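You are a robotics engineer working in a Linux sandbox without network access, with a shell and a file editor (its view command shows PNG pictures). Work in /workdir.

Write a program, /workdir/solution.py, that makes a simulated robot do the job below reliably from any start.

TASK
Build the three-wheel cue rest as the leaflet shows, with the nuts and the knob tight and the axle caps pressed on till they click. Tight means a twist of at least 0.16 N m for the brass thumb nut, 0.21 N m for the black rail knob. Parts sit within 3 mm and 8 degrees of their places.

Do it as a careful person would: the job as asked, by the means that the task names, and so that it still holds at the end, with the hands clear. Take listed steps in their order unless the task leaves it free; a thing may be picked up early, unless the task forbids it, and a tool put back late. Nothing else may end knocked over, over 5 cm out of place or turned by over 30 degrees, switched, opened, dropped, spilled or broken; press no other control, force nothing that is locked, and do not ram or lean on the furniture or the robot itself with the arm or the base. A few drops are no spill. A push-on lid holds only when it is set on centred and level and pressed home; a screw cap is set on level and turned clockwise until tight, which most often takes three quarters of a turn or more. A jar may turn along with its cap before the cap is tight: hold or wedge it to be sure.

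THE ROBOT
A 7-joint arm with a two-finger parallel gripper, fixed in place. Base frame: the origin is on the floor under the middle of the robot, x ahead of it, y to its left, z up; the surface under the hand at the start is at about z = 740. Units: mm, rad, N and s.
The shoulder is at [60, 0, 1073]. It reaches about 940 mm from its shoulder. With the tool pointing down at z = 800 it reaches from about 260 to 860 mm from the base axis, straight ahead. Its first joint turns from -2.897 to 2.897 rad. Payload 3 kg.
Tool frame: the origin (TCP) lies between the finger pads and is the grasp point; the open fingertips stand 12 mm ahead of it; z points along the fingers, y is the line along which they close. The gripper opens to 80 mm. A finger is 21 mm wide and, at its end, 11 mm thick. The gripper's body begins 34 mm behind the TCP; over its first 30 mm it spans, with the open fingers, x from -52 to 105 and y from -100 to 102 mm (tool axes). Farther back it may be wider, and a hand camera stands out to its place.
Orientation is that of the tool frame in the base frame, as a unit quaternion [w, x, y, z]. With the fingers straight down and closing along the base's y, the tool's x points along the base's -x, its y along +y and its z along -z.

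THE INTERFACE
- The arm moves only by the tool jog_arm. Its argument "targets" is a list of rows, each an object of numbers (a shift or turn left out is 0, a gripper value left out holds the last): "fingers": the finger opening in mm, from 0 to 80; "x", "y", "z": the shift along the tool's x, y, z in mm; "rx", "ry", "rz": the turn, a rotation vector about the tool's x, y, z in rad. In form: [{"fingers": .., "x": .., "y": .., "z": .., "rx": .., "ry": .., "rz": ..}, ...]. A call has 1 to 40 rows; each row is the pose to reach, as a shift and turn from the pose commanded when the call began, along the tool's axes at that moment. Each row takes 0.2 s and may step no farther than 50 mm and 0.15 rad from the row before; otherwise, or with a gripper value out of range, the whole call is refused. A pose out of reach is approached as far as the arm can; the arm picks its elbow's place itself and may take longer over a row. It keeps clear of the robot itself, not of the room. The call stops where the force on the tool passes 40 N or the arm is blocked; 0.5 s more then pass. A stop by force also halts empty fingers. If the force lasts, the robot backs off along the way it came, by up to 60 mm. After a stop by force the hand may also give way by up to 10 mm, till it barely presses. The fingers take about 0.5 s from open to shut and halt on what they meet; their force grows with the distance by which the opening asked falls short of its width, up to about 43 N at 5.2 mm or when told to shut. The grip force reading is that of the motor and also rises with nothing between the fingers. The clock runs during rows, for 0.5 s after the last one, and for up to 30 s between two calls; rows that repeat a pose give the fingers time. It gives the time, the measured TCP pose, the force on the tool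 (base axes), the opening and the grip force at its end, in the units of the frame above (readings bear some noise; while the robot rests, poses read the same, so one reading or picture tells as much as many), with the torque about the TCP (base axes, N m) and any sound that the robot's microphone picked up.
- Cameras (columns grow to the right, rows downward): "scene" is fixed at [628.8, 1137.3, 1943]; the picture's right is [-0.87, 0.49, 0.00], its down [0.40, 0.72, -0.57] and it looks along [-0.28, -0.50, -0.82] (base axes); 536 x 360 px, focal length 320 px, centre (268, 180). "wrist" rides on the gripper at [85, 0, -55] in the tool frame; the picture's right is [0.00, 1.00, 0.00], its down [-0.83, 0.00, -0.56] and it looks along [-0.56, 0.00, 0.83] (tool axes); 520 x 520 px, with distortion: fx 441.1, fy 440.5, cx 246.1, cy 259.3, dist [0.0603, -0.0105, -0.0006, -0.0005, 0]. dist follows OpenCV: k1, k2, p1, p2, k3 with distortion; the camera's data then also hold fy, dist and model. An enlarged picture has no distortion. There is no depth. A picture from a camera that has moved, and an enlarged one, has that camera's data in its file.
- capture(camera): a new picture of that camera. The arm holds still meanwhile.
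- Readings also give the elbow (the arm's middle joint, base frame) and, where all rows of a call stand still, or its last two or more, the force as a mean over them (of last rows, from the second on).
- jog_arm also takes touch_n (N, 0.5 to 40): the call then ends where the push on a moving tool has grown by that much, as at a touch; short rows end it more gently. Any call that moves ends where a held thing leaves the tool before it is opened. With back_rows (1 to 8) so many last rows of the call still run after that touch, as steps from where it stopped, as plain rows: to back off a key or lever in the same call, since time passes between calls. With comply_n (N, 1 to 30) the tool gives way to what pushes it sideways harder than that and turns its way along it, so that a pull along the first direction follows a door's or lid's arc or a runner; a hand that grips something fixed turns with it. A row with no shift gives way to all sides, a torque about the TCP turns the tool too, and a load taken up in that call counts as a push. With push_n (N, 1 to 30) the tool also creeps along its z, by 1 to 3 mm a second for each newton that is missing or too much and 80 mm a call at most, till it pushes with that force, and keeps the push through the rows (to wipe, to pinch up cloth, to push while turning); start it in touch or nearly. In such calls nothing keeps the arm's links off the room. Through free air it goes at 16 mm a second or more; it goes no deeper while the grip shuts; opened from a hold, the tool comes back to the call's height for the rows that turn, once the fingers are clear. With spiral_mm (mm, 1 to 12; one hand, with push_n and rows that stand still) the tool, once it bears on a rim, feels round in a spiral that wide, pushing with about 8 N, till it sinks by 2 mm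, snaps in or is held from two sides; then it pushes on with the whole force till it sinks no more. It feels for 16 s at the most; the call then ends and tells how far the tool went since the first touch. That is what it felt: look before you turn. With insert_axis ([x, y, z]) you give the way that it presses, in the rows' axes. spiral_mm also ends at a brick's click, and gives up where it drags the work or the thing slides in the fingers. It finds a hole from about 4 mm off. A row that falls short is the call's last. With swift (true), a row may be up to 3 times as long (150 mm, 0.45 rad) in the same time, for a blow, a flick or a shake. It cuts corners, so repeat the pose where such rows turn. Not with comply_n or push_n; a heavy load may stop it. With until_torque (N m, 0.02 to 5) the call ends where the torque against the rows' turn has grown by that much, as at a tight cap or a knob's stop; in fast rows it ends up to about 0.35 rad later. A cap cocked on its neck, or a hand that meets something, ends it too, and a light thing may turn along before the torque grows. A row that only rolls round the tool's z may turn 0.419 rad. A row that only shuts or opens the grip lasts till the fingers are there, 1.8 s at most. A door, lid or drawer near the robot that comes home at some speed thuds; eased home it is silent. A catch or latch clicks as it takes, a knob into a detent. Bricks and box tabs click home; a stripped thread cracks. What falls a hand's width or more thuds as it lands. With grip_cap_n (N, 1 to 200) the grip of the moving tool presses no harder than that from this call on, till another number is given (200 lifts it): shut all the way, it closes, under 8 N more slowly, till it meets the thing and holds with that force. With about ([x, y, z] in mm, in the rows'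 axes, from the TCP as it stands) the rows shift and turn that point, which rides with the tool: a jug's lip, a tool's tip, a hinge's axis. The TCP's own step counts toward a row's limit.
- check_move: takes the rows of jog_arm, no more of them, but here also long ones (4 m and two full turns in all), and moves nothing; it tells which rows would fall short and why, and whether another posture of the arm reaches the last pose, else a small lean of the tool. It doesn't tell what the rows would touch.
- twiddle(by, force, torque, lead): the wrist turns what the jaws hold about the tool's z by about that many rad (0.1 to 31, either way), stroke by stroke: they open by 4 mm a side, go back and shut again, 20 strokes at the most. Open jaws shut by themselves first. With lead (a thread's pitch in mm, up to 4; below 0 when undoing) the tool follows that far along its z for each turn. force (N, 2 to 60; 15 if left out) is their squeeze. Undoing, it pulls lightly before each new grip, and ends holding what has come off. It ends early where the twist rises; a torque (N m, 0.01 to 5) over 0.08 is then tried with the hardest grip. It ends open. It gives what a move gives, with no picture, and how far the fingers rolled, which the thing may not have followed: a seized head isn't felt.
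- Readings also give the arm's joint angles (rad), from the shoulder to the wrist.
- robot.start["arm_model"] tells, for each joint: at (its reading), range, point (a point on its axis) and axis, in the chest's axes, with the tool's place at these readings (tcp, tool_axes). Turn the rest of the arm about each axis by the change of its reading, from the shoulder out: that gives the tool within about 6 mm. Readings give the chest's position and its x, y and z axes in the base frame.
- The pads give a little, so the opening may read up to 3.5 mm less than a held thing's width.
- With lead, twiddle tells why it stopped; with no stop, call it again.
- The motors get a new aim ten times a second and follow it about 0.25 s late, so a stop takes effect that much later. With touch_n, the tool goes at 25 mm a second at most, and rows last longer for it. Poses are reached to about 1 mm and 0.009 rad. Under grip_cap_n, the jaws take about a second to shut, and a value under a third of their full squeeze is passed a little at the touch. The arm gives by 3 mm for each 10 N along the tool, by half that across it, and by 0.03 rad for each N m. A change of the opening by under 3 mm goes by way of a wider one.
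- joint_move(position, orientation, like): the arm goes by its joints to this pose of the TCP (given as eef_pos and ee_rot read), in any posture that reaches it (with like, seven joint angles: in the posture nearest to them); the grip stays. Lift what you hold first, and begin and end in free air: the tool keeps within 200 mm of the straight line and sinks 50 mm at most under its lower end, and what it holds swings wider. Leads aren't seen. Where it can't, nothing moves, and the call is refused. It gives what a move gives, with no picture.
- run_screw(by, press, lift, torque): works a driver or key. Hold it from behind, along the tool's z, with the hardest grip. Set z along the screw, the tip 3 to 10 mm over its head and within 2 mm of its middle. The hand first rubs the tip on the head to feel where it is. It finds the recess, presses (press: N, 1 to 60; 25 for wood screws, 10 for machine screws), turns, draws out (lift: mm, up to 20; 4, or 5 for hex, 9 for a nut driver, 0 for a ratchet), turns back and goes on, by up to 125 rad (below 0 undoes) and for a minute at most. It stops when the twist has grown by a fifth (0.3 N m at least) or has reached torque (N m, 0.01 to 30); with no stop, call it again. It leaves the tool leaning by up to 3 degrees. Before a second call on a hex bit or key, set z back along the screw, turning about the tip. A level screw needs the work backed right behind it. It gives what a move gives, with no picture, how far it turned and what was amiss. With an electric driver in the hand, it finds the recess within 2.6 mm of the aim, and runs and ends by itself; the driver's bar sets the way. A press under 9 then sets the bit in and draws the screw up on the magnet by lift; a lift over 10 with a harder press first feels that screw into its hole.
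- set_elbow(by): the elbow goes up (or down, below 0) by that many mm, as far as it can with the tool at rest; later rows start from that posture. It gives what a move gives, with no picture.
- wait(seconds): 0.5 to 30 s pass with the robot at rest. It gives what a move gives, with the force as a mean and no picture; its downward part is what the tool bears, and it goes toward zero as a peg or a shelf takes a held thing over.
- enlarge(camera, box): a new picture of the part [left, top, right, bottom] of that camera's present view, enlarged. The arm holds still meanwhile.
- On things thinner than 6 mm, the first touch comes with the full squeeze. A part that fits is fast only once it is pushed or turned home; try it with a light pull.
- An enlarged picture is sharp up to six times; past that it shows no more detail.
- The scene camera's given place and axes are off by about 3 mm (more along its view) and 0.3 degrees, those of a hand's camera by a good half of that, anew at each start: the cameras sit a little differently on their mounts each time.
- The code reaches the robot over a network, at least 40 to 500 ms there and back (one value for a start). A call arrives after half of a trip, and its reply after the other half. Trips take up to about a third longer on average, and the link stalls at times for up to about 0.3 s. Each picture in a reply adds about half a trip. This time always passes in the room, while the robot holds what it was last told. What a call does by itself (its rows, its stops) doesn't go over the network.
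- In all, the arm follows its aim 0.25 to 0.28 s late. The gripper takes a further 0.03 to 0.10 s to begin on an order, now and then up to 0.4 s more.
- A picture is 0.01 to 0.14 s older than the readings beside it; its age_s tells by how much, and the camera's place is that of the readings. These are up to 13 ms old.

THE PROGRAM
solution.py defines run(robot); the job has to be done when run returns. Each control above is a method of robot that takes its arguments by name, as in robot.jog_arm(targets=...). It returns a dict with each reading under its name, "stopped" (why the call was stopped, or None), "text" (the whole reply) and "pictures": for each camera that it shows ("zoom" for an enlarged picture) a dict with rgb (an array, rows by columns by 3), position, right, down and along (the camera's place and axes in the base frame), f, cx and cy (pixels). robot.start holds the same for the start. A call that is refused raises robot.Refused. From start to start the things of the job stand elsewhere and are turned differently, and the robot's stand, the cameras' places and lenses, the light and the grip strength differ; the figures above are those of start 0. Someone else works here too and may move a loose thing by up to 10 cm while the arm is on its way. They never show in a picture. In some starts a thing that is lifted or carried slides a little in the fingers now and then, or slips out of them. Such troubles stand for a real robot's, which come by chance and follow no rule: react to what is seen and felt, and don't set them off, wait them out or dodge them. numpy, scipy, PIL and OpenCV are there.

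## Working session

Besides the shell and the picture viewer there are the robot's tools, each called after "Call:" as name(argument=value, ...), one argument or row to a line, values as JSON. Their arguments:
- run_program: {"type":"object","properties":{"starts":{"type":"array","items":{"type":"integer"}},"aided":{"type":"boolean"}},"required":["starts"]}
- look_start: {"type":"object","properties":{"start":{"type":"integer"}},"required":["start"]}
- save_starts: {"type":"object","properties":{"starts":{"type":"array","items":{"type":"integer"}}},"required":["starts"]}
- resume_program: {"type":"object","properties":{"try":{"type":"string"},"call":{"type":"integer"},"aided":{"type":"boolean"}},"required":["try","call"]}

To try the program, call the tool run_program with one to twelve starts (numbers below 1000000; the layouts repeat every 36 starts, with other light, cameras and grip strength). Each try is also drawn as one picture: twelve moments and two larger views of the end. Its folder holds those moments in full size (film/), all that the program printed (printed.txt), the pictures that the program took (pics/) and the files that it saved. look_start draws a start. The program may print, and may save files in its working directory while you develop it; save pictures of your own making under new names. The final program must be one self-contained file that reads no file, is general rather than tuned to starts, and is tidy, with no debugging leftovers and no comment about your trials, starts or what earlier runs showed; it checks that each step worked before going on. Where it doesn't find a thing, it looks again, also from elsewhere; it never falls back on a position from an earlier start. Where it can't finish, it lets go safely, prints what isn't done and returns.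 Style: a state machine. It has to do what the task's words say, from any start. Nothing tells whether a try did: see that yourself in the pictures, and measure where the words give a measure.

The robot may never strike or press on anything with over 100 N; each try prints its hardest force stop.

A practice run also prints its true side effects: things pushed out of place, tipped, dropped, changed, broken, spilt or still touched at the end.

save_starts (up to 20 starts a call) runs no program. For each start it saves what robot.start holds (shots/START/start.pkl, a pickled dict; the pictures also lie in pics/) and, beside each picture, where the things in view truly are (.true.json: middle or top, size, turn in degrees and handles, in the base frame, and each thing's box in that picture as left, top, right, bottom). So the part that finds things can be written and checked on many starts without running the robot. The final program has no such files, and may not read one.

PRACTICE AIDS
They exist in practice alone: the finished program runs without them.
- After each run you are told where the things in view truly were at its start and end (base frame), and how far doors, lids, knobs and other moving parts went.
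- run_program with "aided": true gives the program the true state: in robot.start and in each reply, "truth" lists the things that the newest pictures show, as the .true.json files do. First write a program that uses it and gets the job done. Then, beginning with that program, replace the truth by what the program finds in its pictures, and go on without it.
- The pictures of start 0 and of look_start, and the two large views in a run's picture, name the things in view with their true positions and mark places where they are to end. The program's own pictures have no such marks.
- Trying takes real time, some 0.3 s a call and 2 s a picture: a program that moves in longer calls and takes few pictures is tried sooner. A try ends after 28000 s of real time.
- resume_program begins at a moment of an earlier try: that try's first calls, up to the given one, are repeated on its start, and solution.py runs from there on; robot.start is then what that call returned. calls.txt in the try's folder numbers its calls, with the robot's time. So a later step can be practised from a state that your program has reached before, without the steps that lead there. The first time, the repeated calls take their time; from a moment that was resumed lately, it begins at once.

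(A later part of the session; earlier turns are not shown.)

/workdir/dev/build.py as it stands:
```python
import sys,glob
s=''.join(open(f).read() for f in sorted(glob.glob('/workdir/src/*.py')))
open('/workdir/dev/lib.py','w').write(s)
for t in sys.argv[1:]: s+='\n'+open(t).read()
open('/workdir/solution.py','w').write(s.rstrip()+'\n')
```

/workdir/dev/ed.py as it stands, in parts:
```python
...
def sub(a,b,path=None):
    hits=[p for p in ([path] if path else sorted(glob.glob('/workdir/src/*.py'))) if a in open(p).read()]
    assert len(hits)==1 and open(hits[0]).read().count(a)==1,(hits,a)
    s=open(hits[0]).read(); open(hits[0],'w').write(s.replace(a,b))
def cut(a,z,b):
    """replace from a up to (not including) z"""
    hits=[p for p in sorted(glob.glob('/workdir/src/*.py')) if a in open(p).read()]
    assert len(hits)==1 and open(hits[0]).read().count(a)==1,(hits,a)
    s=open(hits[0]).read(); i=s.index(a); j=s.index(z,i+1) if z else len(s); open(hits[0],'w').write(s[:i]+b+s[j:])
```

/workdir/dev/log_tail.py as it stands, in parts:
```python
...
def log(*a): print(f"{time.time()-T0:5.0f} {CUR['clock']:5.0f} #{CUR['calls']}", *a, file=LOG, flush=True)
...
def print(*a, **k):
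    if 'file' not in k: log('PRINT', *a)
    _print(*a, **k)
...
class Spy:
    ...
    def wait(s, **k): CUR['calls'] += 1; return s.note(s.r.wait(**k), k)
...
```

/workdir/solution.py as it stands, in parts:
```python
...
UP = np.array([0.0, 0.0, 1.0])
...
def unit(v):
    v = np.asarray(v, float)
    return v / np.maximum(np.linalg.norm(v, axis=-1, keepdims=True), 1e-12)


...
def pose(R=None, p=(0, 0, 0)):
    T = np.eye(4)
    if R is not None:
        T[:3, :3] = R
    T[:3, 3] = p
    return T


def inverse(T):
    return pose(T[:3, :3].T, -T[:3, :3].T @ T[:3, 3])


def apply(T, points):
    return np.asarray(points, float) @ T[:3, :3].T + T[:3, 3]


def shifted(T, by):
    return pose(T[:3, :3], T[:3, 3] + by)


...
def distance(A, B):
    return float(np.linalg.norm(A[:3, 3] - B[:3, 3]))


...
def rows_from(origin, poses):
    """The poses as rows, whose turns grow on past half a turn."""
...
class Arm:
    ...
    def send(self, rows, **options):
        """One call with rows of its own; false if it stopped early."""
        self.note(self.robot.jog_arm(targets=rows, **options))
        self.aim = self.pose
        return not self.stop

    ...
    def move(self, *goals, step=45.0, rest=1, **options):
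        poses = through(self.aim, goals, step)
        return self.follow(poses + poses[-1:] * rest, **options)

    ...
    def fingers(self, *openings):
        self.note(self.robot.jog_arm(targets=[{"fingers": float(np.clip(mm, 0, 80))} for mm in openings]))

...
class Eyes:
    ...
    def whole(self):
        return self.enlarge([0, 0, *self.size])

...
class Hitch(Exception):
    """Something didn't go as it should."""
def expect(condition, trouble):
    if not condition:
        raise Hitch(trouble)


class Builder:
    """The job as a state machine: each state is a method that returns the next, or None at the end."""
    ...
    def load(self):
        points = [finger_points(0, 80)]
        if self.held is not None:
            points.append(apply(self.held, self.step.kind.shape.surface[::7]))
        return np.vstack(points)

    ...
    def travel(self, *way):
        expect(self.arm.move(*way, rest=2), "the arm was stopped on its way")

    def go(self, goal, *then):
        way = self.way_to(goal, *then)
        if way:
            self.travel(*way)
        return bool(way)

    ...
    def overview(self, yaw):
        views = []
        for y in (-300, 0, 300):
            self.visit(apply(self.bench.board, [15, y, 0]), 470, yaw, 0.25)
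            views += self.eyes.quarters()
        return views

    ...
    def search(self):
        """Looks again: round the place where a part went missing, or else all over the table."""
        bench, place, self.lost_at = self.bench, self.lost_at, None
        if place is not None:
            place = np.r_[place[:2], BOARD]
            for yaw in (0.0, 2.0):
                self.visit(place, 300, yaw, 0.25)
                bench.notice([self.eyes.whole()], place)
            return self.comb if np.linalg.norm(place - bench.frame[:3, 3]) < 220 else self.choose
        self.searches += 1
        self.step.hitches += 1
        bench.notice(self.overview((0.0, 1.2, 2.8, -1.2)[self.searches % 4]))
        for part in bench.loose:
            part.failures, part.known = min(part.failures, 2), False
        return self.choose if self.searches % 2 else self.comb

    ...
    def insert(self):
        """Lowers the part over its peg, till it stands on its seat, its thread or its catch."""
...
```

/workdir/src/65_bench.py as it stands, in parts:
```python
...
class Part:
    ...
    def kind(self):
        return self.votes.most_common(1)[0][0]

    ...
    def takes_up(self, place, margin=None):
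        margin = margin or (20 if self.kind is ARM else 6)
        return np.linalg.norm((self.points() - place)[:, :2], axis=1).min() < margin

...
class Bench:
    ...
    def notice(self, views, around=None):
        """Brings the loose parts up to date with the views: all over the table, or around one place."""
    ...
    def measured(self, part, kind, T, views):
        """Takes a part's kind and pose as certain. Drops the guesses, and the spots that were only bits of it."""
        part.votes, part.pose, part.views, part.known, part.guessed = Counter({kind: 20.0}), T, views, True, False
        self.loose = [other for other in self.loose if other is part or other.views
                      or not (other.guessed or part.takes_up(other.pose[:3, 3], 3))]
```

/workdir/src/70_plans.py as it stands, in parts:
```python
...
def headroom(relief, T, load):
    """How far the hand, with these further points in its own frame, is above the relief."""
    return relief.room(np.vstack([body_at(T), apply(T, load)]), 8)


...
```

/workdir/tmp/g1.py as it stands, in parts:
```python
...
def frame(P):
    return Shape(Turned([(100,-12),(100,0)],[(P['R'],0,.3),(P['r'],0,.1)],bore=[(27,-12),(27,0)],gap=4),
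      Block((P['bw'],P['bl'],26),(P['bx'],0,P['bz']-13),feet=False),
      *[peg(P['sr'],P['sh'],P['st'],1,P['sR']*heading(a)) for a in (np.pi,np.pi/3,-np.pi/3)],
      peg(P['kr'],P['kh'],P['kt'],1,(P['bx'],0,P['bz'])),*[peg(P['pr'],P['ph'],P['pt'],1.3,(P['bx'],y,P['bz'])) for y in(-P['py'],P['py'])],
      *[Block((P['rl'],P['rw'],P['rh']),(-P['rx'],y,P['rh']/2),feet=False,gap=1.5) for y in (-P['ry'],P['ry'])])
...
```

```bash
cd /workdir && cat src/35_search.py src/55_eyes.py src/60_finding.py
```

```text
def anchor(T0, axes, spreads):
    """A prior that holds a pose near T0: the spreads are for shifts along and turns about the axes."""
    def equations(T):
        jacobian = np.kron(np.eye(2), axes.T @ T[:3, :3])
        misses = np.r_[axes.T @ (T0[:3, 3] - T[:3, 3]), axes.T @ turn_vector(T0[:3, :3] @ T[:3, :3].T)]
        return jacobian / np.array(spreads)[:, None], misses / spreads
    return equations


def level(T0):
    """A prior for a thing that lies flat at a known height."""
    return anchor(T0, np.eye(3), [FREE, FREE, 0.02, 0.0005, 0.0005, FREE])


def narrowing(reach, last=0.12):
    """Reaches for a fit that starts this far off."""
    return np.geomspace(reach, last, 3 + int(2.2 * np.log(reach / last)))


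class EdgeField:
    """A view's edges by direction, in cells of about `grain` mm, for scoring an outline at many places."""
    WAYS = 8

    def __init__(self, view, places, grain):
        self.view, self.middle = view, places.mean(0)
        self.cell = max(1.0, grain * view.f / apply(inverse(view.camera), self.middle)[2])
        shifts = np.round((view.project(places) - view.project(self.middle)) / self.cell).astype(int)
        reach = np.abs(shifts).max()
        self.shifts, layers = shifts + reach, []
        for angle in np.arange(self.WAYS) * np.pi / self.WAYS:
            layer = view.clarity(view.tensor, np.cos(angle), np.sin(angle), 1.5).astype(np.float32) ** 2
            layer = cv2.dilate(layer, np.ones((int(self.cell / 2) * 2 + 1,) * 2, np.uint8))
            layer = cv2.resize(layer, None, fx=1 / self.cell, fy=1 / self.cell, interpolation=cv2.INTER_AREA)
            layers.append(np.pad(layer - 0.3, reach + 1))
        self.windows = sliding_window_view(np.array(layers), (2 * reach + 1,) * 2, axis=(1, 2))

    def scores(self, shape, R, hidden):
        outline = Outline(self.view, shape, pose(R, self.middle), hidden)
        way = np.round(np.arctan2(*outline.normals.T[::-1]) / np.pi * self.WAYS).astype(int) % self.WAYS
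        column, line = ((outline.pixels + 0.5) / self.cell + 1).astype(int).T
        total = np.tensordot(outline.length.astype(np.float32), self.windows[way, line, column], 1)
        return total[self.shifts[:, 1], self.shifts[:, 0]]


def merit(shape, T, views, hidden=None):
    """How much edge the views bear out, less a charge for the edges that they don't."""
    outlines = [Outline(view, shape, T, hidden) for view in views]
    return sum(((o.match(0.15)[1] - 0.22) * o.length).sum() for o in outlines)


def likeliest(shape, expected, others, views, hidden):
    """The expected pose, unless the views speak for another, the more clearly the farther off that is."""
    def worth(T):
        shift, turned = np.split(difference(expected, T), 2)
        return 0.9 * merit(shape, T, views, hidden) - 1.5 * np.linalg.norm(shift) - 15 * np.linalg.norm(turned)

    best = max(others, key=worth)
    return best if worth(best) > merit(shape, expected, views, hidden) else expected


def refit(shape, T, about, views, hidden):
    """The pose of a flat-lying thing that may have slid by some millimetres and turned a little about a point."""
    shifts, (x, y, _) = np.linspace(-4.2, 4.2, 15), apply(inverse(T), about)
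    dx, dy, yaw = grid(shifts, shifts, np.linspace(-0.072, 0.072, 13)).T
    steps = np.c_[dx + yaw * y, dy - yaw * x, np.zeros((len(yaw), 3)), yaw]
    outlines = [Outline(view, shape, T, hidden) for view in views]
    scores = sum((o.strengths(o.jacobian @ steps.T / o.pixel[:, None]) ** 2).sum(0) for o in outlines if len(o.pixels))
    stayed = fit(shape, T, views, narrowing(1.5, 0.15), hidden, level(T))
    slid = fit(shape, nudged(T, steps[np.argmax(scores)]), views, narrowing(0.8, 0.15), hidden, level(T))
    return likeliest(shape, stayed, [slid], views, hidden)


def search(shape, views, turns, places, hidden, prior=None, grain=0.7, floor=-FREE):
    """The pose that suits the views best, sought from these orientations and places, above the floor."""
    fields = [EdgeField(view, places, grain) for view in views]
    seeds = []
    for R in turns:
        scores = sum(field.scores(shape, R, hidden) for field in fields)
        scores[places[:, 2] + (shape.surface @ R[2]).min() < floor] = -FREE
        seeds.append((scores.max(), pose(R, places[scores.argmax()])))
    seeds.sort(key=lambda seed: -seed[0])
    fits = [fit(shape, T, views, narrowing(1.3 * grain, 0.2), hidden, prior) for _, T in seeds[:10]]
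    return fit(shape, max(fits, key=lambda T: merit(shape, T, views, hidden)), views, narrowing(0.3), hidden, prior)


def orientations(kind, yaw):
    """Every way that a part may lie; a long one points along yaw, one way or the other."""
    if kind.long:
        rolls = (0, 0.35, -0.35, 0.7, -0.7, 1.57) + (() if kind.two_sided else (-1.57, 1.95, -1.95, 3.14))
        return [Rotation.from_euler("ZYX", [yaw + end + off, pitch, roll]).as_matrix()
                for end in ((0,) if kind.two_sided else (0, np.pi))
                for off in (0, 0.12, -0.12) for pitch in np.arange(-3, 4) * 0.18 for roll in rolls]
    return [turn(heading(a) * tilt) for tilt in np.linspace(0, np.pi, 13)[:7 if kind.two_sided else 13]
            for a in np.linspace(0, 2 * np.pi, max(1, round(22 * np.sin(tilt))), endpoint=False)]


def rested(kind, T, views, hidden):
    """The pose lying flat on its support, if the views allow that, else the pose as it is."""
    flat = pose(turn_between(T[:3, 2], UP * np.sign(T[2, 2])) @ T[:3, :3], T[:3, 3])
    gaps = np.array([TABLE, BOARD, POSTS, PLATE]) - kind.bottom(flat)
    gap = gaps[np.abs(gaps).argmin()]
    if abs(T[2, 2]) < np.cos(0.25) or abs(gap) > 2.5:
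        return T
    flat = shifted(flat, UP * gap)
    flat = fit(kind.shape, flat, views, narrowing(0.8), hidden, level(flat))
    return flat if merit(kind.shape, flat, views, hidden) > 0.9 * merit(kind.shape, T, views, hidden) else T


def locate(kind, views, near, hidden):
    """The pose of a loose part that was spotted at `near`."""
    span = np.arange(-11, 12.0)
    places = grid(span + near[0, 3], span + near[1, 3], np.arange(TABLE + 1, near[2, 3] + 25))
    T = search(kind.shape, views, orientations(kind, bearing(near[:3, 0])), places, hidden,
               grain=1.0 if kind.long else 0.7, floor=TABLE - 2.5)
    return kind.upright(rested(kind, T, views, hidden))


def guess(kind, view, middle, span):
    """The likeliest pose of a part within the span of a place, from one view from above."""
    yaws, ticks = np.arange(0, np.pi, 0.35) if kind.long else [0.0], np.arange(-span, span)
    return search(kind.shape, [view], [R for yaw in yaws for R in orientations(kind, yaw)],
                  middle + grid(ticks, ticks, [0]), behind_fingers, grain=1.5 if kind.long else 1.0)


def in_hand(kind, view, held, hidden):
    """A part's pose in the tool's frame: near `held`, unless the view shows that it has slid."""
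    T, axes = view.tool @ held, view.tool[:3, :3]
    stayed = fit(kind.shape, T, [view], narrowing(0.6), hidden, anchor(T, axes, [0.4, 0.2, 0.4, 0.01, 0.05, 0.01]))
    turns = [turn(axes[:, 1] * pitch) @ turn(axes[:, 0] * roll) @ T[:3, :3] for pitch in np.linspace(-0.6, 0.6, 13)
             for roll in (np.linspace(-0.36, 0.36, 7) if kind.long else [0])]
    sliding = anchor(T, axes, [1.0, 0.3, 2.0, FREE if kind.long else 0.02, FREE, 0.02])
    slid = [search(kind.shape, [view], turns, T[:3, 3] + np.outer(np.arange(-8, 9, 0.3), way), hidden, sliding)
            for way in (axes[:, 0], axes[:, 2])]
    slid.append(fit(kind.shape, T, [view], narrowing(1.5), hidden, sliding))
    return inverse(view.tool) @ likeliest(kind.shape, stayed, slid, [view], hidden)


def on_peg(kind, views, seat, hidden):
    """The pose of a part on the peg of this seat: down on the seat, or hanging higher."""
    play = 2.5 if kind is ARM else 0.6
    places = apply(seat, grid(np.linspace(-play, play, 5), (-0.6, 0, 0.6), np.arange(0, kind.rise + 1.5, 0.5)))
    hanging = search(kind.shape, views, [seat[:3, :3]], places, hidden,
                     anchor(seat, seat[:3, :3], [play, 0.6, FREE, 0.04, 0.04, 0.05]))
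    if kind.thread:
        return hanging
    seated = fit(kind.shape, refit(kind.shape, seat, seat[:3, 3], views, hidden), views, narrowing(0.4), hidden,
                 anchor(seat, seat[:3, :3], [play, 0.6, 0.2, 0.01, 0.01, 0.05]))
    return likeliest(kind.shape, seated, [hanging], views, hidden)

# ---------------------------------------------------------------- the hand camera

FINGER_TIP, FINGER_HALF, FINGER_THICK = 12.0, 10.5, 14.5


def behind_fingers(view, points):
    """Which of the points the fingers hide in the view."""
    eye = view.mount.true[:3, 3]
    way = apply(inverse(view.tool), points) - eye
    way[np.abs(way) < 1e-9] = 1e-9
    result = np.zeros(len(way), bool)
    for side in (-1, 1):
        a = (np.array([-FINGER_HALF - 0.5, side * (view.opening / 2 + 0.7), -60]) - eye) / way
        b = (np.array([FINGER_HALF + 0.5, side * (view.opening / 2 + 26), FINGER_TIP + 0.5]) - eye) / way
        result |= np.minimum(a, b).max(1) < np.minimum(np.maximum(a, b).min(1), 1)
    return result


def behind(things):
    """A test for the points that the fingers or these things, each a shape and its pose, hide in a view."""
    def hidden(view, points):
        result = behind_fingers(view, points)
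        for shape, T in things:
            q = apply(inverse(T), points)
            way = unit(apply(inverse(T), view.camera[:3, 3]) - q)
            nearest = -(q * way).sum(1)
            near = ~result & (np.linalg.norm(q + way * nearest[:, None], axis=1) < shape.radius)
            steps = np.maximum(nearest[near] + np.arange(-shape.radius, shape.radius, 1.5)[:, None], 0.6)
            result[near] = shape.inside(q[near] + way[near] * steps[..., None], 0.1).any(0)
        return result
    return hidden


class Eyes:
    """Aims the hand camera and takes its pictures."""

    def __init__(self, robot, arm):
        self.robot, self.arm = robot, arm
        picture = robot.start["pictures"]["wrist"]
        self.mount = Mount(inverse(arm.pose) @ camera_pose(picture))
        self.f, self.centre = picture["f"], np.array([picture["cx"], picture["cy"]])
        self.size = np.array(np.shape(picture["rgb"])[1::-1])
        self.pairs = []

    def station(self, target, away, yaw, pitch=0.0):
        """The tool pose that shows the target in the picture's middle, a little above the fingers."""
        R, camera = tool_axes(yaw, pitch), self.mount.true
        return pose(R, target - R @ (camera[:3, 3] + turn(Y * 0.07) @ camera[:3, 2] * away))

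    def whole(self):
        return self.enlarge([0, 0, *self.size])

    def quarters(self):
        return [self.enlarge([*(corner * self.size), *((corner + 0.56) * self.size)])
                for corner in grid((0, 0.44), (0, 0.44))]

    def close_up(self, target, radius):
        q = apply(inverse(self.arm.pose @ self.mount.true), target)
        half = np.clip(radius * self.f * np.linalg.norm(q) / q[2] ** 2, 35, self.size.min() / 2)
        middle = np.clip(self.centre + self.f * q[:2] / q[2], half, self.size - half)
        return self.enlarge([*(middle - half), *(middle + half)])

    def enlarge(self, box):
        reply = self.robot.enlarge(camera="wrist", box=[int(round(v)) for v in box])
        view = View(reply["pictures"]["zoom"], self.mount, self.arm.opening)
        self.pairs.append((shifted(self.arm.pose, -self.arm.offset), view.given))
        return view

    def refine_mount(self):
        """Averages the camera's given place over the pictures so far. What the tool's readings
        are off from the camera's in the room is added to them from now on."""
        A = np.vstack([np.c_[tool[:3, :3], np.eye(3)] for tool, _ in self.pairs] + [np.eye(3, 6, 3)])
        b = np.concatenate([camera[:3, 3] - tool[:3, 3] for tool, camera in self.pairs] + [np.zeros(3)])
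        place, self.arm.offset = np.split(np.linalg.lstsq(A, b, rcond=None)[0], 2)
        turns = Rotation.from_matrix([tool[:3, :3].T @ camera[:3, :3] for tool, camera in self.pairs])
        self.mount.given = pose(turns.mean().as_matrix(), place)


# ---------------------------------------------------------------- finding things by their colour

TABLE_TINT = np.array([-0.2, -0.31, -0.37])    # log colours, from those of the board
LABEL_TINT = np.array([0.18, 0.26, 0.36])
SPOT_HEIGHT = 752.0


def log_colours(view):
    return cv2.GaussianBlur(np.log(view.rgb.astype(np.float32) + 8), (0, 0), 0.8)


def in_the_open(view, covers=()):
    """The pixels that look down past the fingers and past these convex sets of points."""
    pixels = grid(np.arange(0, view.size[1], 4), np.arange(0, view.size[0], 4))[:, ::-1] + 1.5
    clear = ~behind_fingers(view, view.on_plane(pixels, TABLE)) & (view.rays(pixels)[:, 2] < -0.62)
    clear = cv2.resize(clear.reshape(-(-view.size[1] // 4), -1).astype(np.uint8), tuple(view.size))
    for points in covers:
        points = points[apply(inverse(view.camera), points)[:, 2] > 20]
        if len(points):
            cv2.fillConvexPoly(clear, cv2.convexHull(view.project(points).astype(np.int32)), 0)
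    return cv2.erode(clear, np.ones((7, 7), np.uint8)).astype(np.float32)


def offsets(size):
    return np.mgrid[-size:size + 1, -size:size + 1]


def ring(inner, outer, size):
    radius = np.hypot(*offsets(size))
    return (radius >= inner) & (radius <= outer)


def oblong(length, width, yaw, size):
    along, across = np.tensordot(turn(UP * -yaw)[:2, :2], offsets(size), 1)
    return (np.abs(along) <= length / 2) & (np.abs(across) <= width / 2)


def mean_over(image, mask):
    return cv2.filter2D(image, -1, mask.astype(np.float32) / mask.sum(), borderType=cv2.BORDER_CONSTANT)


def peak(image):
    return np.unravel_index(image.argmax(), image.shape)


def grey_ring(view):
    """The middle of what looks like the frame's plate, a grey ring on wood, or None."""
    origin = pose(None, view.on_plane(view.centre, PLATE) - [450, 450, 0])
    colours, known = (view.to_grid(image, origin, (900, 900)) for image in (log_colours(view), in_the_open(view)))
    warmth = np.clip(colours[..., 0] - colours[..., 2], -0.1, 0.6)
    warmth = (warmth - warmth[known > 0.99].mean()) * (known > 0.99)
    hole, plate, rim = (mean_over(warmth, ring(*radii, 120)) for radii in ((0, 20), (32, 94), (106, 118)))
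    response = np.minimum(hole, rim) - plate
    return apply(origin, [*peak(response), 0]) if response.max() > 0.12 else None


def frame_near(view, middle):
    """The frame's pose from a view that shows all of it, or None."""
    plate, T = Shape(FRAME.bodies[0]), pose(None, middle)
    roughly_level = anchor(T, np.eye(3), [FREE, FREE, 3, 0.005, 0.005, FREE])
    T = fit(plate, T, [view], narrowing(8, 0.5), prior=roughly_level)
    turned = [T @ pose(turn(UP * yaw)) for yaw in np.arange(0, 2 * np.pi, 0.04)]
    T = max(turned, key=lambda T: agreement(FRAME, T, [view], reach=1.2)[0])
    T = fit(FRAME, T, [view], narrowing(2, 0.3), prior=roughly_level)
    if agreement(plate, T, [view], reach=0.5)[0] > 0.3:
        return pose(turn(UP * bearing(T[:3, 0])), [*T[:2, 3], PLATE])
    return None


def on_board_grid(low, high):
    """The cells of the bench's grid between two corners, given on the board."""
    low, high = (np.round(corner - Relief.CORNER[:2]).astype(int) for corner in (low, high))
    return np.s_[low[0]:high[0], low[1]:high[1]]


def tints(view, board, covers):
    """How blue, orange, brass, grey and black each pixel is, and which pixels show the table."""
    origin = board @ pose(None, Relief.CORNER)
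    ground = np.zeros((*Relief.SIZE, 3), np.float32)
    ground[on_board_grid([TABLE_FRONT + 2, -600], [330, 600]) + (0,)] = 1
    ground[on_board_grid(-BOARD_SIZE / 2, BOARD_SIZE / 2) + (1,)] = 1
    ground[on_board_grid(*LABEL) + (2,)] = 1
    known = view.from_grid(ground[..., 0], shifted(origin, UP * (TABLE - BOARD))) * in_the_open(view, covers)
    _, on_board, on_label = np.moveaxis(view.from_grid(ground, origin), 2, 0)
    colours = log_colours(view) - on_label[..., None] * LABEL_TINT
    if (known * on_board).mean() > 0.06:
        colours -= np.median(colours[known * on_board > 0.5], axis=0)
    elif known.any():
        colours -= np.median((colours - (1 - on_board[..., None]) * TABLE_TINT)[known > 0], axis=0)
    red, yellow, light = colours[..., 0] - colours[..., 1], colours[..., 1] - colours[..., 2], colours.mean(2)
    blue, orange = ramp(-red - yellow, 0.7, 0.95), ramp(red, 0.2, 0.33) * ramp(light, -1.3, -0.9)
    brass = ramp(yellow - 2.3 * red, 0.045, 0.11) * ramp(yellow, -0.1, -0.04)
    cool = 0.04 * ramp(-light, 0.5, 0.9) - yellow
    grey = ramp(1.5 * cool - red, 0.1, 0.24) * ramp(cool, 0.04, 0.11) * (1 - blue)
    return np.dstack([blue, orange, brass, grey, grey * ramp(-light, 0.3, 0.6)]).astype(np.float32), known


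# What each kind looks like from above: its tint, its length and width, the least response, and if it's black.
Look = namedtuple("Look", "tint length width least dark", defaults=[None])
BLUE, ORANGE, BRASS, GREY, BLACK = range(5)
LOOKS = {ARM: Look(BLUE, 80, 20, 0.35), WHEEL: Look(ORANGE, 26, 26, 0.18), BAR: Look(GREY, 100, 22, 0.52),
         KNOB: Look(GREY, 34, 34, 0.52, True), NUT: Look(BRASS, 26, 26, 0.22), SPACER: Look(GREY, 15, 15, 0.35, False),
         WASHER: Look(GREY, 20, 20, 0.35), CAP: Look(BLACK, 15, 15, 0.35, True)}


def shade(view, shape, T):
    """How much lighter (in log units) a part is than what lies around it."""
    light = log_colours(view).mean(2)
    part, around = (light[tuple(np.clip(view.project(points), 0, view.size - 1).astype(int).T[::-1])]
                    for points in (apply(T, 0.85 * shape.surface), round_edge(shape.radius + 8, T[:3, 3], 1.0)[:, :3]))
    return np.median(part) - np.percentile(around, 70)


def likeness(kind, T, views, hidden):
    """How well the views bear out a part of this kind at T, by its edges and its shade."""
    shares = agreement(kind.shape, T, views, hidden)
    dark = np.mean([shade(view, kind.shape, T) for view in views]) < -0.4
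    return (shares.mean() + shares.min()) / 2 - 0.3 * (LOOKS[kind].dark == (not dark))


def identify(kinds, views, near, hidden):
    """Which of these kinds of part the views show near this pose: the kind, its pose and its likeness."""
    poses = {kind: locate(kind, views, near, hidden) for kind in kinds}
    return max(((kind, T, likeness(kind, T, views, hidden)) for kind, T in poses.items()),
               key=lambda found: found[2] + 0.1 * np.log(found[0].shape.radius))


class Chart:
    """The tints of a stretch of the table, seen from above on a grid of 1 mm."""

    def __init__(self, views, board, covers, low, high):
        self.origin = board @ pose(None, [*low, SPOT_HEIGHT - BOARD])
        size = np.subtract(high, low).astype(int)
        total, weight = np.zeros((*size, 5), np.float32), np.zeros(size, np.float32)
        for view in views:
            layers, known = tints(view, board, covers)
            total += view.to_grid(layers * known[..., None], self.origin, size)
            weight += view.to_grid(known, self.origin, size)
        self.known = weight > 0.5
        self.layers = total * (self.known / np.maximum(weight, 0.5))[..., None]

    def patch(self, kind, yaw, more):
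        look = LOOKS[kind]
        size = look.length // 2 + 14
        if kind.long:
            return oblong(look.length + 2 * more, look.width + 2 * more, yaw, size)
        return ring(0, look.width / 2 + more, size)

    def response(self, layer, kind, yaw):
        inner, surround = self.patch(kind, yaw, -1), self.patch(kind, yaw, 10) & ~self.patch(kind, yaw, 5)
        kernel = (inner / inner.sum() - surround / surround.sum()).astype(np.float32)
        return cv2.filter2D(layer, -1, kernel, borderType=cv2.BORDER_CONSTANT)

    def around(self, cell, mask):
        """The cells that the mask covers when it is centred on this one."""
        i, j = np.nonzero(mask) + (np.array(cell) - len(mask) // 2)[:, None]
        within = (i >= 0) & (j >= 0) & (i < self.known.shape[0]) & (j < self.known.shape[1])
        return i[within], j[within]

    def small_kind(self, cell):
        """Tells the small grey parts apart by their shade and size."""
        grey, black = self.layers[self.around(cell, ring(0, 13, 13))].sum(0)[[GREY, BLACK]]
        return CAP if black > 0.5 * grey else WASHER if grey > 245 else SPACER

    def spots(self):
        """What seems to lie here, as (kind, pose, response, whether all of it is in view)."""
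        found, layers = [], self.layers.copy()
        for kind in (ARM, WHEEL, BAR, KNOB, NUT, SPACER):
            look, yaws = LOOKS[kind], np.arange(0, np.pi, np.pi / 18) if kind.long else [0.0]
            while layers[..., look.tint].sum() > 0.1 * look.length * look.width:
                response, yaw = max(((self.response(layers[..., look.tint], kind, yaw), yaw) for yaw in yaws),
                                    key=lambda r: r[0].max())
                if response.max() < look.least:
                    break
                cell = peak(response)
                found.append((self.small_kind(cell) if kind is SPACER else kind,
                              self.origin @ pose(turn(UP * yaw), [*cell, 0]), float(response.max()),
                              self.shows(cell, self.patch(kind, yaw, 2))))
                layers[self.around(cell, self.patch(kind, yaw, 11 if kind is ARM else 6))] = 0
        return found

    def shows(self, cell, mask):
        return self.known[self.around(cell, mask)].sum() > 0.93 * mask.sum()

    def is_bare(self, place):
        """Whether the chart shows the table all round this place, with nothing on it."""
        cell, near = np.round(apply(inverse(self.origin), place)[:2]).astype(int), ring(0, 11, 11)
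        return self.shows(cell, near) and self.layers[self.around(cell, near)][:, :BLACK].sum() < 35

    def leaflet(self):
        """The pose of the leaflet, from the grey strip along its foot, or None."""
        layer = np.where(self.known, self.layers[..., GREY] - 0.5, 0).astype(np.float32)
        best = []
        for yaw in np.arange(-0.2, 0.2, 0.01):
            along, across = np.tensordot(turn(UP * -yaw)[:2, :2], offsets(240)[:, 170:-170], 1)
            inner = (np.abs(along - 7) < 7) & (np.abs(across) < LEAFLET_WIDTH / 2)
            surround = (np.abs(along) < 14) & (np.abs(across) < LEAFLET_WIDTH / 2 + 25) & ~inner
            response = cv2.filter2D(layer, -1, (inner - surround * 1.0).astype(np.float32) / inner.sum(),
                                    borderType=cv2.BORDER_CONSTANT)
            best.append((response.max(), yaw, peak(response)))
        response, yaw, cell = max(best)
        return self.origin @ pose(turn(UP * yaw), [*cell, TABLE - SPOT_HEIGHT]) if response > 0.5 else None
```

```bash
cd /workdir && for d in runs/024_*; do echo "== $d $(grep END $d/log.txt | cut -c14-)"; grep -h "PRINT\|SEARCH\|COMB\|DRAG\|joint_move\|Traceback\|LAY_DOWN\|TAKE_NUT\|CENTRE" $d/log.txt | awk '{$1="";$2=""; printf "%s |", substr($0,3,50)}' | cut -c1-900; echo; done; cat dev/t_bend.py | head -20
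```

```text
== runs/024_start111 1209 END 20 hitches [0, 0, 0, 0, 0, 0, 0, 0, 0, 0, 0, 0, 0, 1, 0, 0, 0, 0, 0, 0] cpu 499
#804 PRINT wheel: the part isn't where it was |#1209 PRINT The cue rest is built. |

== runs/024_start113 1277 END 20 hitches [1, 0, 2, 0, 0, 0, 0, 0, 1, 0, 0, 0, 0, 0, 0, 0, 0, 1, 0, 0] cpu 561
#60 LAY_DOWN 0 slide arm hitches 0 |#161 LAY_DOWN 2 slide arm hitches 0 |#353 CENTRE 2 slide arm hitches 2 |#590 LAY_DOWN 8 thumb nut hitches 0 |#878 joint_move [ 0.4 -0.03 0.15 2.48 0.01 0.69 -0 |#1038 LAY_DOWN 17 axle cap hitches 0 |#1277 PRINT The cue rest is built. |

== runs/024_start123 1329 END 20 hitches [0, 0, 0, 0, 0, 0, 0, 0, 0, 0, 1, 0, 1, 0, 0, 0, 0, 2, 0, 1] cpu 590
#657 DRAG 10 spacer hitches 0 |#774 LAY_DOWN 12 wheel hitches 0 |#776 PRINT wheel: the arm was stopped on its way |#780 SEARCH 12 wheel hitches 1 |#786 COMB 12 wheel hitches 1 |#904 joint_move [ 0.26 -0.03 0.37 2.48 0.02 0.7 -0 |#1039 PRINT axle cap: the arm was stopped on its w |#1054 SEARCH 17 axle cap hitches 2 |#1060 COMB 17 axle cap hitches 2 |#1173 LAY_DOWN 19 rail knob hitches 0 |#1329 PRINT The cue rest is built. |

== runs/024_start56 1290 END 20 hitches [0, 0, 0, 0, 0, 0, 0, 0, 1, 0, 0, 0, 0, 0, 0, 0, 0, 2, 0, 0] cpu 518
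#534 LAY_DOWN 8 thumb nut hitches 0 |#1027 LAY_DOWN 17 axle cap hitches 0 |#1052 LAY_DOWN 17 axle cap hitches 1 |#1290 PRINT The cue rest is built. |

== runs/024_start57 1201 END 20 hitches [1, 0, 0, 0, 0, 0, 0, 0, 1, 0, 0, 0, 0, 0, 0, 0, 0, 0, 0, 0] cpu 510
#61 LAY_DOWN 0 slide arm hitches 0 |#542 LAY_DOWN 8 thumb nut hitches 0 |#1154 joint_move [ 1.06 -0.03 0.07 2.48 0. 0.7 -0. |#1201 PRINT The cue rest is built. |

== runs/024_start58 1240 END 20 hitches [0, 0, 0, 0, 0, 0, 0, 0, 1, 0, 0, 0, 0, 0, 1, 0, 0, 0, 0, 0] cpu 533
#529 LAY_DOWN 8 thumb nut hitches 0 |#531 PRINT thumb nut: the arm was stopped on its w |#534 SEARCH 8 thumb nut hitches 1 |#880 LAY_DOWN 14 wheel hitches 0 |#1240 PRINT The cue rest is built. |

== runs/024_start59 1332 END 20 hitches [0, 0, 0, 0, 0, 0, 0, 0, 0, 0, 0, 0, 0, 0, 0, 3, 1, 2, 2, 0] cpu 613
#860 LAY_DOWN 15 axle cap hitches 0 |#883 LAY_DOWN 15 axle cap hitches 1 |#907 LAY_DOWN 15 axle cap hitches 2 |#980 LAY_DOWN 16 axle cap hitches 0 |#1045 LAY_DOWN 17 axle cap hitches 0 |#1068 LAY_DOWN 17 axle cap hitches 1 |#1119 DRAG 18 clamp bar hitches 0 |#1137 DRAG 18 clamp bar hitches 1 |#1332 PRINT The cue rest is built. |

== runs/024_start60 1275 END 20 hitches [0, 0, 0, 0, 0, 0, 0, 1, 0, 0, 1, 0, 0, 0, 0, 1, 0, 0, 2, 0] cpu 583
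#424 LAY_DOWN 7 thumb nut hitches 0 |#695 LAY_DOWN 10 spacer hitches 0 |#697 joint_move [ 0.59 -0.03 -0.21 2.48 -0.01 0.69 |#920 LAY_DOWN 15 axle cap hitches 0 |#1053 DRAG 18 clamp bar hitches 0 |#1065 joint_move [ 0.22 -0.03 0.37 2.48 0.02 0.69  |#1083 LAY_DOWN 18 clamp bar hitches 1 |#1275 PRINT The cue rest is built. |

== runs/024_start61 1228 END 20 hitches [1, 0, 0, 0, 0, 0, 0, 0, 0, 1, 0, 0, 0, 0, 0, 0, 0, 0, 0, 1] cpu 576
#62 LAY_DOWN 0 slide arm hitches 0 |#646 PRINT spacer: the part isn't where it was |#894 joint_move [ 0.25 -0.03 0.25 2.47 0.01 0.7 -0 |#1061 LAY_DOWN 19 rail knob hitches 0 |#1063 PRINT rail knob: the arm was stopped on its  |#1066 SEARCH 19 rail knob hitches 1 |#1180 joint_move [ 0.81 -0.03 0.3 2.48 0.02 0.7 -0 |#1228 PRINT The cue rest is built. |

== runs/024_start76 1235 END 20 hitches [1, 1, 0, 0, 0, 0, 0, 0, 0, 0, 0, 0, 0, 0, 0, 0, 0, 0, 0, 0] cpu 540
#61 LAY_DOWN 0 slide arm hitches 0 |#124 LAY_DOWN 1 slide arm hitches 0 |#846 joint_move [-0.31 -0.03 0.09 2.48 0.01 0.7 -0 |#1235 PRINT The cue rest is built. |

== runs/024_start78 1217 END 14 hitches [0, 3, 0, 0, 0, 0, 0, 0, 0, 0, 0, 0, 3, 0, 16, 0, 0, 0, 0, 0] cpu 909
#98 LAY_DOWN 1 slide arm hitches 0 |#124 PRINT slide arm: the arm was stopped on its w |#139 SEARCH 1 slide arm hitches 3 |#145 COMB 1 slide arm hitches 3 |#843 PRINT wheel: the arm was stopped on its way |#847 SEARCH 12 wheel hitches 1 |#853 COMB 12 wheel hitches 1 |#880 DRAG 12 wheel hitches 1 |#880 PRINT wheel: the fingers can't get at the par |#891 DRAG 12 wheel hitches 2 |#891 PRINT wheel: the fingers can't get at the par |#896 joint_move [ 0.45 -0.04 0.24 2.48 0.01 0.7 -0 |#988 DRAG 14 wheel hitches 0 |#988 PRINT wheel: the fingers can't get at the par |#999 DRAG 14 wheel hitches 1 |#999 PRINT wheel: the fingers can't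 get at the par |#1010 DRAG 14 wheel hitches 2 |#1010 PRINT wheel: the fingers can't get at the pa |#1015 joint_move [ 0.34 -0.04 0.36 2.48 0.01 0.69  |#1023 DRAG 14 wheel hitches 3 |#1023 PRINT wheel: the fingers can't get at the pa |#1028 joint_move [ 0.47 -0.03 0.23

== runs/024_start81 1208 END 20 hitches [0, 0, 0, 0, 0, 0, 0, 0, 0, 0, 1, 0, 0, 0, 0, 0, 0, 0, 0, 1] cpu 539
#660 LAY_DOWN 10 spacer hitches 0 |#1053 LAY_DOWN 19 rail knob hitches 0 |#1208 PRINT The cue rest is built. |

import sys; sys.path.insert(0,'/workdir/dev')
from rec import *
import re
M=pickle.load(open('/workdir/shots/0/start.pkl','rb'))['arm_model']
def fk(q):
    T=np.eye(4)
    for a,p,ax,x in zip(M['at'],M['point'],M['axis'],q):
        R=turn(unit(ax)*(x-a)); T=T@pose(R,p-R@np.array(p))
    return shifted(T@pose(np.array(M['tool_axes']).T,M['tcp']),UP*1073)
def bend(T):
    z=T[:3,2]; way=unit((T[:3,3]-SHOULDER)*[1,1,0])
    wrist=T[:3,3]-207*z-88*unit(way-z*(way@z))-SHOULDER
    d=np.linalg.norm(wrist); way=unit(wrist*[1,1,0])
    drop=np.arccos(np.clip((d*d+393**2-327**2)/(2*d*393),-1,1))+0.21-np.arcsin(wrist[2]/d)
    return np.arctan2(-z[2],z@way)-drop
if __name__=='__main__':
    for f in sorted(glob.glob('/workdir/runs/02[12]_start*/log.txt')):
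        Q=[(l.split()[2],np.array(m[1].split(),float)) for l in open(f) if (m:=re.search(r' q \[(.*?)\]',l))]
        last=None
        for c,q in Q:
```

```bash
cd /workdir && cat dev/e_drop.py dev/ed.py; grep -h "held thing left" runs/02[1-4]_*/log.txt | wc -l; for f in runs/02[1-4]_*/log.txt; do grep -B2 "held thing left" $f | grep -v "^--" | cut -c13-120 | awk -v f=$(basename $(dirname $f)) '{printf "%s | ", $0} NR%3==0 {print f}'; done | sed 's/  */ /g' | cut -c1-260
```

```text
import os
_carry = Builder.carry
SEED = int(os.getcwd().split('start')[-1])
RNG = np.random.default_rng(SEED + CUR.get('salt', 0))
TODO = {3 * k + int(RNG.integers(3)) for k in range(6)} | {18 + SEED % 2}
def carry(self):
    i = self.steps.index(self.step)
    if i in TODO:
        TODO.remove(i)
        seat = self.bench.seat(self.step)[:3, 3]; arm = self.arm
        u = unit((arm.pose[:3, 3] - seat) * [1, 1, 0])
        for _ in range(50):
            p = seat + u * RNG.uniform(0, 110) + np.r_[RNG.normal(0, 8, 2), 0]
            if np.linalg.norm(p - self.bench.frame[:3, 3]) < 105: break
        G = pose(arm.aim[:3, :3], p); G = shifted(G, UP * (5 - headroom(self.bench.skyline, G, self.load())))
        if self.go(G):
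            arm.fingers(self.width + 14); arm.wait(1.5); self.eyes.whole()
            ts = [t for t in CUR['truth'] if t['name'].endswith(self.step.kind.name.split()[-1])]
            log('    XDROP from', apply(inverse(self.bench.frame), p)[:2], 'now', [(apply(inverse(self.bench.frame), t['centre']).round().tolist(), t.get('tilt')) for t in ts])
            arm.fingers(0)
            raise Hitch('test drop')
    return _carry(self)
Builder.carry = carry
import glob
def sub(a,b,path=None):
    hits=[p for p in ([path] if path else sorted(glob.glob('/workdir/src/*.py'))) if a in open(p).read()]
    assert len(hits)==1 and open(hits[0]).read().count(a)==1,(hits,a)
    s=open(hits[0]).read(); open(hits[0],'w').write(s.replace(a,b))
def cut(a,z,b):
    """replace from a up to (not including) z"""
    hits=[p for p in sorted(glob.glob('/workdir/src/*.py')) if a in open(p).read()]
    assert len(hits)==1 and open(hits[0]).read().count(a)==1,(hits,a)
    s=open(hits[0]).read(); i=s.index(a); j=s.index(z,i+1) if z else len(s); open(hits[0],'w').write(s[:i]+b+s[j:])
15
#237 PICK 3 washer hitches 0 | #237 grasp w 20 32 yaw 0.79 lean 0.00 held [ 0. -0. 9.2] [ 0. -0.] r 718 | #245 {} ['stopped in row 3: the held thing left the tool'] [0.6, -0.2, 0.7] 0.0 | 021_start12
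#1035 PICK 11 spacer hitches 5 | #1035 grasp w 15 27 yaw 0.71 lean 0.00 held [0. 0. 9.6] [-0. 0.] r 647 | #1044 {} ['stopped in row 3: the held thing left the tool'] [0.6, 0.0, 0.0] 0.0 | 021_start12
#129 in_hand [-14.51 -0.35 9.35] moved [ 0.42 -0.35 -0.12] axis [ 0. -0.01] ag [0.63] w 18.9 truth | #129 CARRY 1 slide arm hitches 1 | #131 {} ['stopped in row 14: the held thing left the tool'] [-1.6, 0.6, 0.0] 0.0 | 021_start13
#648 CARRY 8 thumb nut hitches 2 | #648 LAY_DOWN 8 thumb nut hitches 2 | #650 {} ['stopped in row 22: the held thing left the tool'] [0.7, 0.5, -0.3] 0.0 | 021_start16
#1071 in_hand [0.13 0.08 8.97] moved [-0.1 0.08 -0.47] axis [0. 0.] ag [0.54] w 14.2 truth d [-0.51 0 | #1071 CARRY 17 axle cap hitches 1 | #1073 {} ['stopped in row 9: the held thing left the tool'] [-0.9, 1.7, -0.6] 0.0 | 022_start41
#96 in_hand [14.85 -0.18 9.53] moved [-0.12 -0.18 0.41] axis [-0. -0.] ag [0.62] w 18.8 truth d [-0.19 | #96 CARRY 1 slide arm hitches 0 | #98 {} ['stopped in row 14: the held thing left the tool'] [2.9, -0.1, 0.1] 0.0 | 022_start51
#439 in_hand [0.34 0.11 8.93] moved [0.13 0.11 0.54] axis [0. 0.] ag [0.45] w 25.0 truth d [-0.59 -0.89 | #439 CARRY 7 thumb nut hitches 0 | #441 {} ['stopped in row 10: the held thing left the tool'] [0.7, 4.1, -0.3] 0.0 | 022_start52
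#71 PICK 0 slide arm hitches 1 | #71 grasp w 20 32 yaw 1.19 lean 0.00 held [-15. 0. 9.13] [-0. 0.] r 638 | #82 {} ['stopped in row 3: the held thing left the tool'] [-0.2, 0.0, -0.4] 0.2 | 023_start40
#202 PICK 2 slide arm hitches 0 | #202 grasp w 20 32 yaw 0.67 lean 0.01 held [-15. -0. 9.] [0. 0.] r 648 | #211 {} ['stopped in row 3: the held thing left the tool'] [0.6, 0.2, -0.6] 0.0 | 023_start40
#774 CARRY 12 wheel hitches 0 | #774 LAY_DOWN 12 wheel hitches 0 | #776 {} ['stopped in row 20: the held thing left the tool'] [-0.1, -0.1, 0.0] 0.0 | 024_start123
#1037 in_hand [0.5 0.02 9.53] moved [0.17 0.02 0.09] axis [0.08 0. ] ag [0.54] w 13.8 truth d [-0.56 - | #1037 CARRY 17 axle cap hitches 0 | #1039 {} ['stopped in row 15: the held thing left the tool'] [-0.4, 0.0, -0.1] 0.0 | 024_start123
#529 CARRY 8 thumb nut hitches 0 | #529 LAY_DOWN 8 thumb nut hitches 0 | #531 {} ['stopped in row 10: the held thing left the tool'] [0.6, 0.1, 0.3] 0.3 | 024_start58
#1061 CARRY 19 rail knob hitches 0 | #1061 LAY_DOWN 19 rail knob hitches 0 | #1063 {} ['stopped in row 11: the held thing left the tool'] [0.8, -1.2, -0.1] 0.0 | 024_start61
#122 in_hand [-15.08 0.09 9.03] moved [-0.08 0.09 -0.02] axis [-0.01 -0. ] ag [0.63] w 18.8 truth | #122 CARRY 1 slide arm hitches 1 | #124 {} ['stopped in row 8: the held thing left the tool'] [1.8, -1.8, -1.3] 0.2 | 024_start78
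#835 PICK 12 wheel hitches 0 | #835 grasp w 26 38 yaw 0.88 lean 0.01 held [0. 0. 8.7] [-0. -0.] r 661 | #843 {} ['stopped in row 3: the held thing left the tool'] [0.0, 0.1, 0.4] 0.0 | 024_start78
```

```bash
cd /workdir && grep -l XDROP runs/*/log.txt | tr '\n' ' '; echo; grep -h -c XDROP runs/021_*/log.txt | tr '\n' ' '; grep -H "END" runs/02[01]_*/log.txt | cut -c1-150; python3 - <<'E'
import glob,re,ast,numpy as np
for f in sorted(glob.glob('/workdir/runs/*/log.txt')):
    k=None
    for l in open(f):
        if ' CARRY ' in l or 'PICK' in l: k=' '.join(l.split()[4:6])
        if 'XDROP' in l:
            try: now=ast.literal_eval(l.split('now ')[1])
            except: continue
            for c,t in now:
                if np.hypot(c[0],c[1])<26 and c[2]<2: print(f[14:28],k,c,t)
E
```

```text
runs/021_start0/log.txt runs/021_start11/log.txt runs/021_start12/log.txt runs/021_start13/log.txt runs/021_start15/log.txt runs/021_start16/log.txt runs/021_start17/log.txt runs/021_start19/log.txt runs/021_start7/log.txt runs/021_start8/log.txt 
7 4 7 2 1 4 2 1 7 1 runs/020_start2/log.txt:  614   440 #363 END 20 hitches [0, 0, 0, 0, 0, 0, 0, 0, 0, 0, 0, 0, 0, 0, 0, 0, 0, 0, 0, 0] cpu 33
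runs/020_start4/log.txt: 1242   776 #607 END 20 hitches [1, 0, 0, 0, 0, 0, 3, 0, 0, 0, 0, 0, 0, 0, 0, 0, 0, 0, 0, 0] cpu 46
runs/021_start0/log.txt: 5801  2362 #1498 END 20 hitches [0, 0, 3, 0, 2, 0, 0, 2, 0, 2, 0, 0, 1, 0, 0, 1, 0, 0, 2, 0] cpu 849
runs/021_start11/log.txt: 7505  3395 #1703 END 11 hitches [2, 0, 0, 2, 0, 5, 0, 0, 3, 0, 2, 16, 0, 0, 0, 0, 0, 0, 0, 0] cpu 1594
runs/021_start12/log.txt: 7378  3287 #2060 END 18 hitches [0, 3, 0, 2, 0, 0, 0, 0, 3, 0, 0, 6, 2, 0, 0, 3, 0, 2, 16, 0] cpu 1157
runs/021_start13/log.txt: 3412  1539 #783 END 5 hitches [0, 2, 3, 0, 0, 16, 0, 0, 0, 0, 0, 0, 0, 0, 0, 0, 0, 0, 0, 0] cpu 783
runs/021_start15/log.txt: 7652  3434 #1730 END 5 hitches [0, 1, 2, 1, 0, 16, 0, 0, 0, 0, 0, 0, 0, 0, 0, 0, 0, 0, 0, 0] cpu 1989
runs/021_start16/log.txt: 5681  2430 #1332 END 11 hitches [0, 2, 0, 0, 2, 0, 0, 0, 5, 0, 4, 16, 0, 0, 0, 0, 0, 0, 0, 0] cpu 1066
runs/021_start17/log.txt: 5072  2013 #1008 END 5 hitches [0, 0, 11, 0, 0, 16, 0, 0, 0, 0, 0, 0, 0, 0, 0, 0, 0, 0, 0, 0] cpu 1205
runs/021_start19/log.txt: 4189  1752 #840 END 2 hitches [0, 4, 16, 0, 0, 0, 0, 0, 0, 0, 0, 0, 0, 0, 0, 0, 0, 0, 0, 0] cpu 948
runs/021_start7/log.txt: 9304  4279 #2046 END 20 hitches [0, 0, 3, 0, 2, 2, 0, 0, 2, 1, 0, 1, 0, 1, 0, 2, 0, 4, 4, 6] cpu 1182
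runs/021_start8/log.txt: 2878  1373 #607 END 2 hitches [0, 0, 16, 0, 0, 0, 0, 0, 0, 0, 0, 0, 0, 0, 0, 0, 0, 0, 0, 0] cpu 654
021_start11/lo 10 spacer [-8.0, 10.0, -4.0] 90
021_start13/lo 5 washer [15.0, 1.0, -11.0] 0
021_start16/lo 10 spacer [-15.0, 5.0, -8.0] 180
021_start17/lo 5 washer [-0.0, -4.0, -11.0] 180
```

```bash
cd /workdir && python3 - <<'E'
import sys; sys.path.insert(0,'dev')
from ed import *
cut('''        """Takes a part's kind and pose as certain.''', None, '''        """Takes a part's kind and pose as certain. Drops the guesses, and what was only itself or a bit of it."""
        def is_spent(other):
            return distance(other.pose, T) < 4 if other.views else other.guessed or part.takes_up(other.pose[:3, 3], 5)

        part.votes, part.pose, part.views, part.known, part.guessed = Counter({kind: 20.0}), T, views, True, False
        self.loose = [other for other in self.loose if other is part or not is_spent(other)]

''')
sub('''        bench.notice(self.overview((0.0, 1.2, 2.8, -1.2)[self.searches % 4]))
''','''        views = self.overview((0.0, 1.2, 2.8, -1.2)[self.searches % 4])
        if self.searches % 3 == 0:
            bench.loose.clear()
        bench.notice(views)
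''')
sub('''"""Looks again: round the place where a part went missing, or else all over the table."""''',
    '''"""Looks again: round the place where a part went missing, or else all over the table, at times afresh."""''')
sub('''expect(self.arm.move(*way, rest=2), "the arm was stopped on its way")''','''expect(self.arm.move(*way, rest=2), self.arm.stop)''')
E
cat > dev/e_drop2.py <<'E'
import os
_carry = Builder.carry
SEED = int(os.getcwd().split('start')[-1])
RNG = np.random.default_rng(SEED + 7)
TODO = {3 * k + int(RNG.integers(3)) for k in range(6)} | {18 + SEED % 2}
def carry(self):
    i = self.steps.index(self.step)
    if i in TODO:
        TODO.remove(i)
        seat = self.bench.seat(self.step)[:3, 3]; arm = self.arm; mid = self.bench.frame[:3, 3]
        d = (seat - arm.pose[:3, 3]) * [1, 1, 0]; u = unit(d); L = np.linalg.norm(d)
        moving = RNG.uniform() < 0.8 and L > 130
        if moving:
            for _ in range(80):
                s = RNG.uniform(60, L - 20); p = arm.pose[:3, 3] + u * s
                if min(np.linalg.norm((p + u * k - mid)[:2]) for k in (0, 25, 50)) > 48: break
            else: moving = False
        if moving:
            G = pose(arm.aim[:3, :3], p - u * 60); G = shifted(G, UP * (5 - headroom(self.bench.skyline, G, self.load())))
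            E = shifted(G, u * 105)
            moving = headroom(self.bench.skyline, E, self.load()) > 0 and self.go(G, E)
        if moving:
            rows = rows_from(arm.aim, [shifted(G, u * k) for k in (35, 70, 105)])
            rows[2]['fingers'] = min(80.0, self.width + 14)
            arm.send(rows)
        else:
            p = arm.pose[:3, 3]; arm.fingers(self.width + 14)
        arm.wait(1.5); self.eyes.whole()
        ts = [t for t in CUR['truth'] if t['name'].endswith(self.step.kind.name.split()[-1])]
        log('    XDROP', 'moving' if moving else 'still', 'from', apply(inverse(self.bench.frame), p)[:2], 'now', [(apply(inverse(self.bench.frame), t['centre']).round().tolist(), t.get('tilt')) for t in ts])
        arm.fingers(0)
        raise Hitch('test drop')
    return _carry(self)
Builder.carry = carry
E
tail -c 400 src/65_bench.py; head -c 200 src/70_plans.py; python3 dev/build.py dev/log_tail.py dev/e_drop2.py && python3 dev/undef.py; awk 'length>120' src/*.py; python3 -c "import ast;ast.parse(open('solution.py').read())"
```

```text
 what was only itself or a bit of it."""
        def is_spent(other):
            return distance(other.pose, T) < 4 if other.views else other.guessed or part.takes_up(other.pose[:3, 3], 5)

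        part.votes, part.pose, part.views, part.known, part.guessed = Counter({kind: 20.0}), T, views, True, False
        self.loose = [other for other in self.loose if other is part or not is_spent(other)]

# ---------------------------------------------------------------- planning

Grasp = namedtuple("Grasp", "tool approach opening width held")
PITCHES = (0, 0.15, -0.15, 0.3, -0.3, 0.45, -0.45, -0.55, 0undefined set()
unused {'_'}
unused attrs set()
self undefined set()
long [] lines 2108
```

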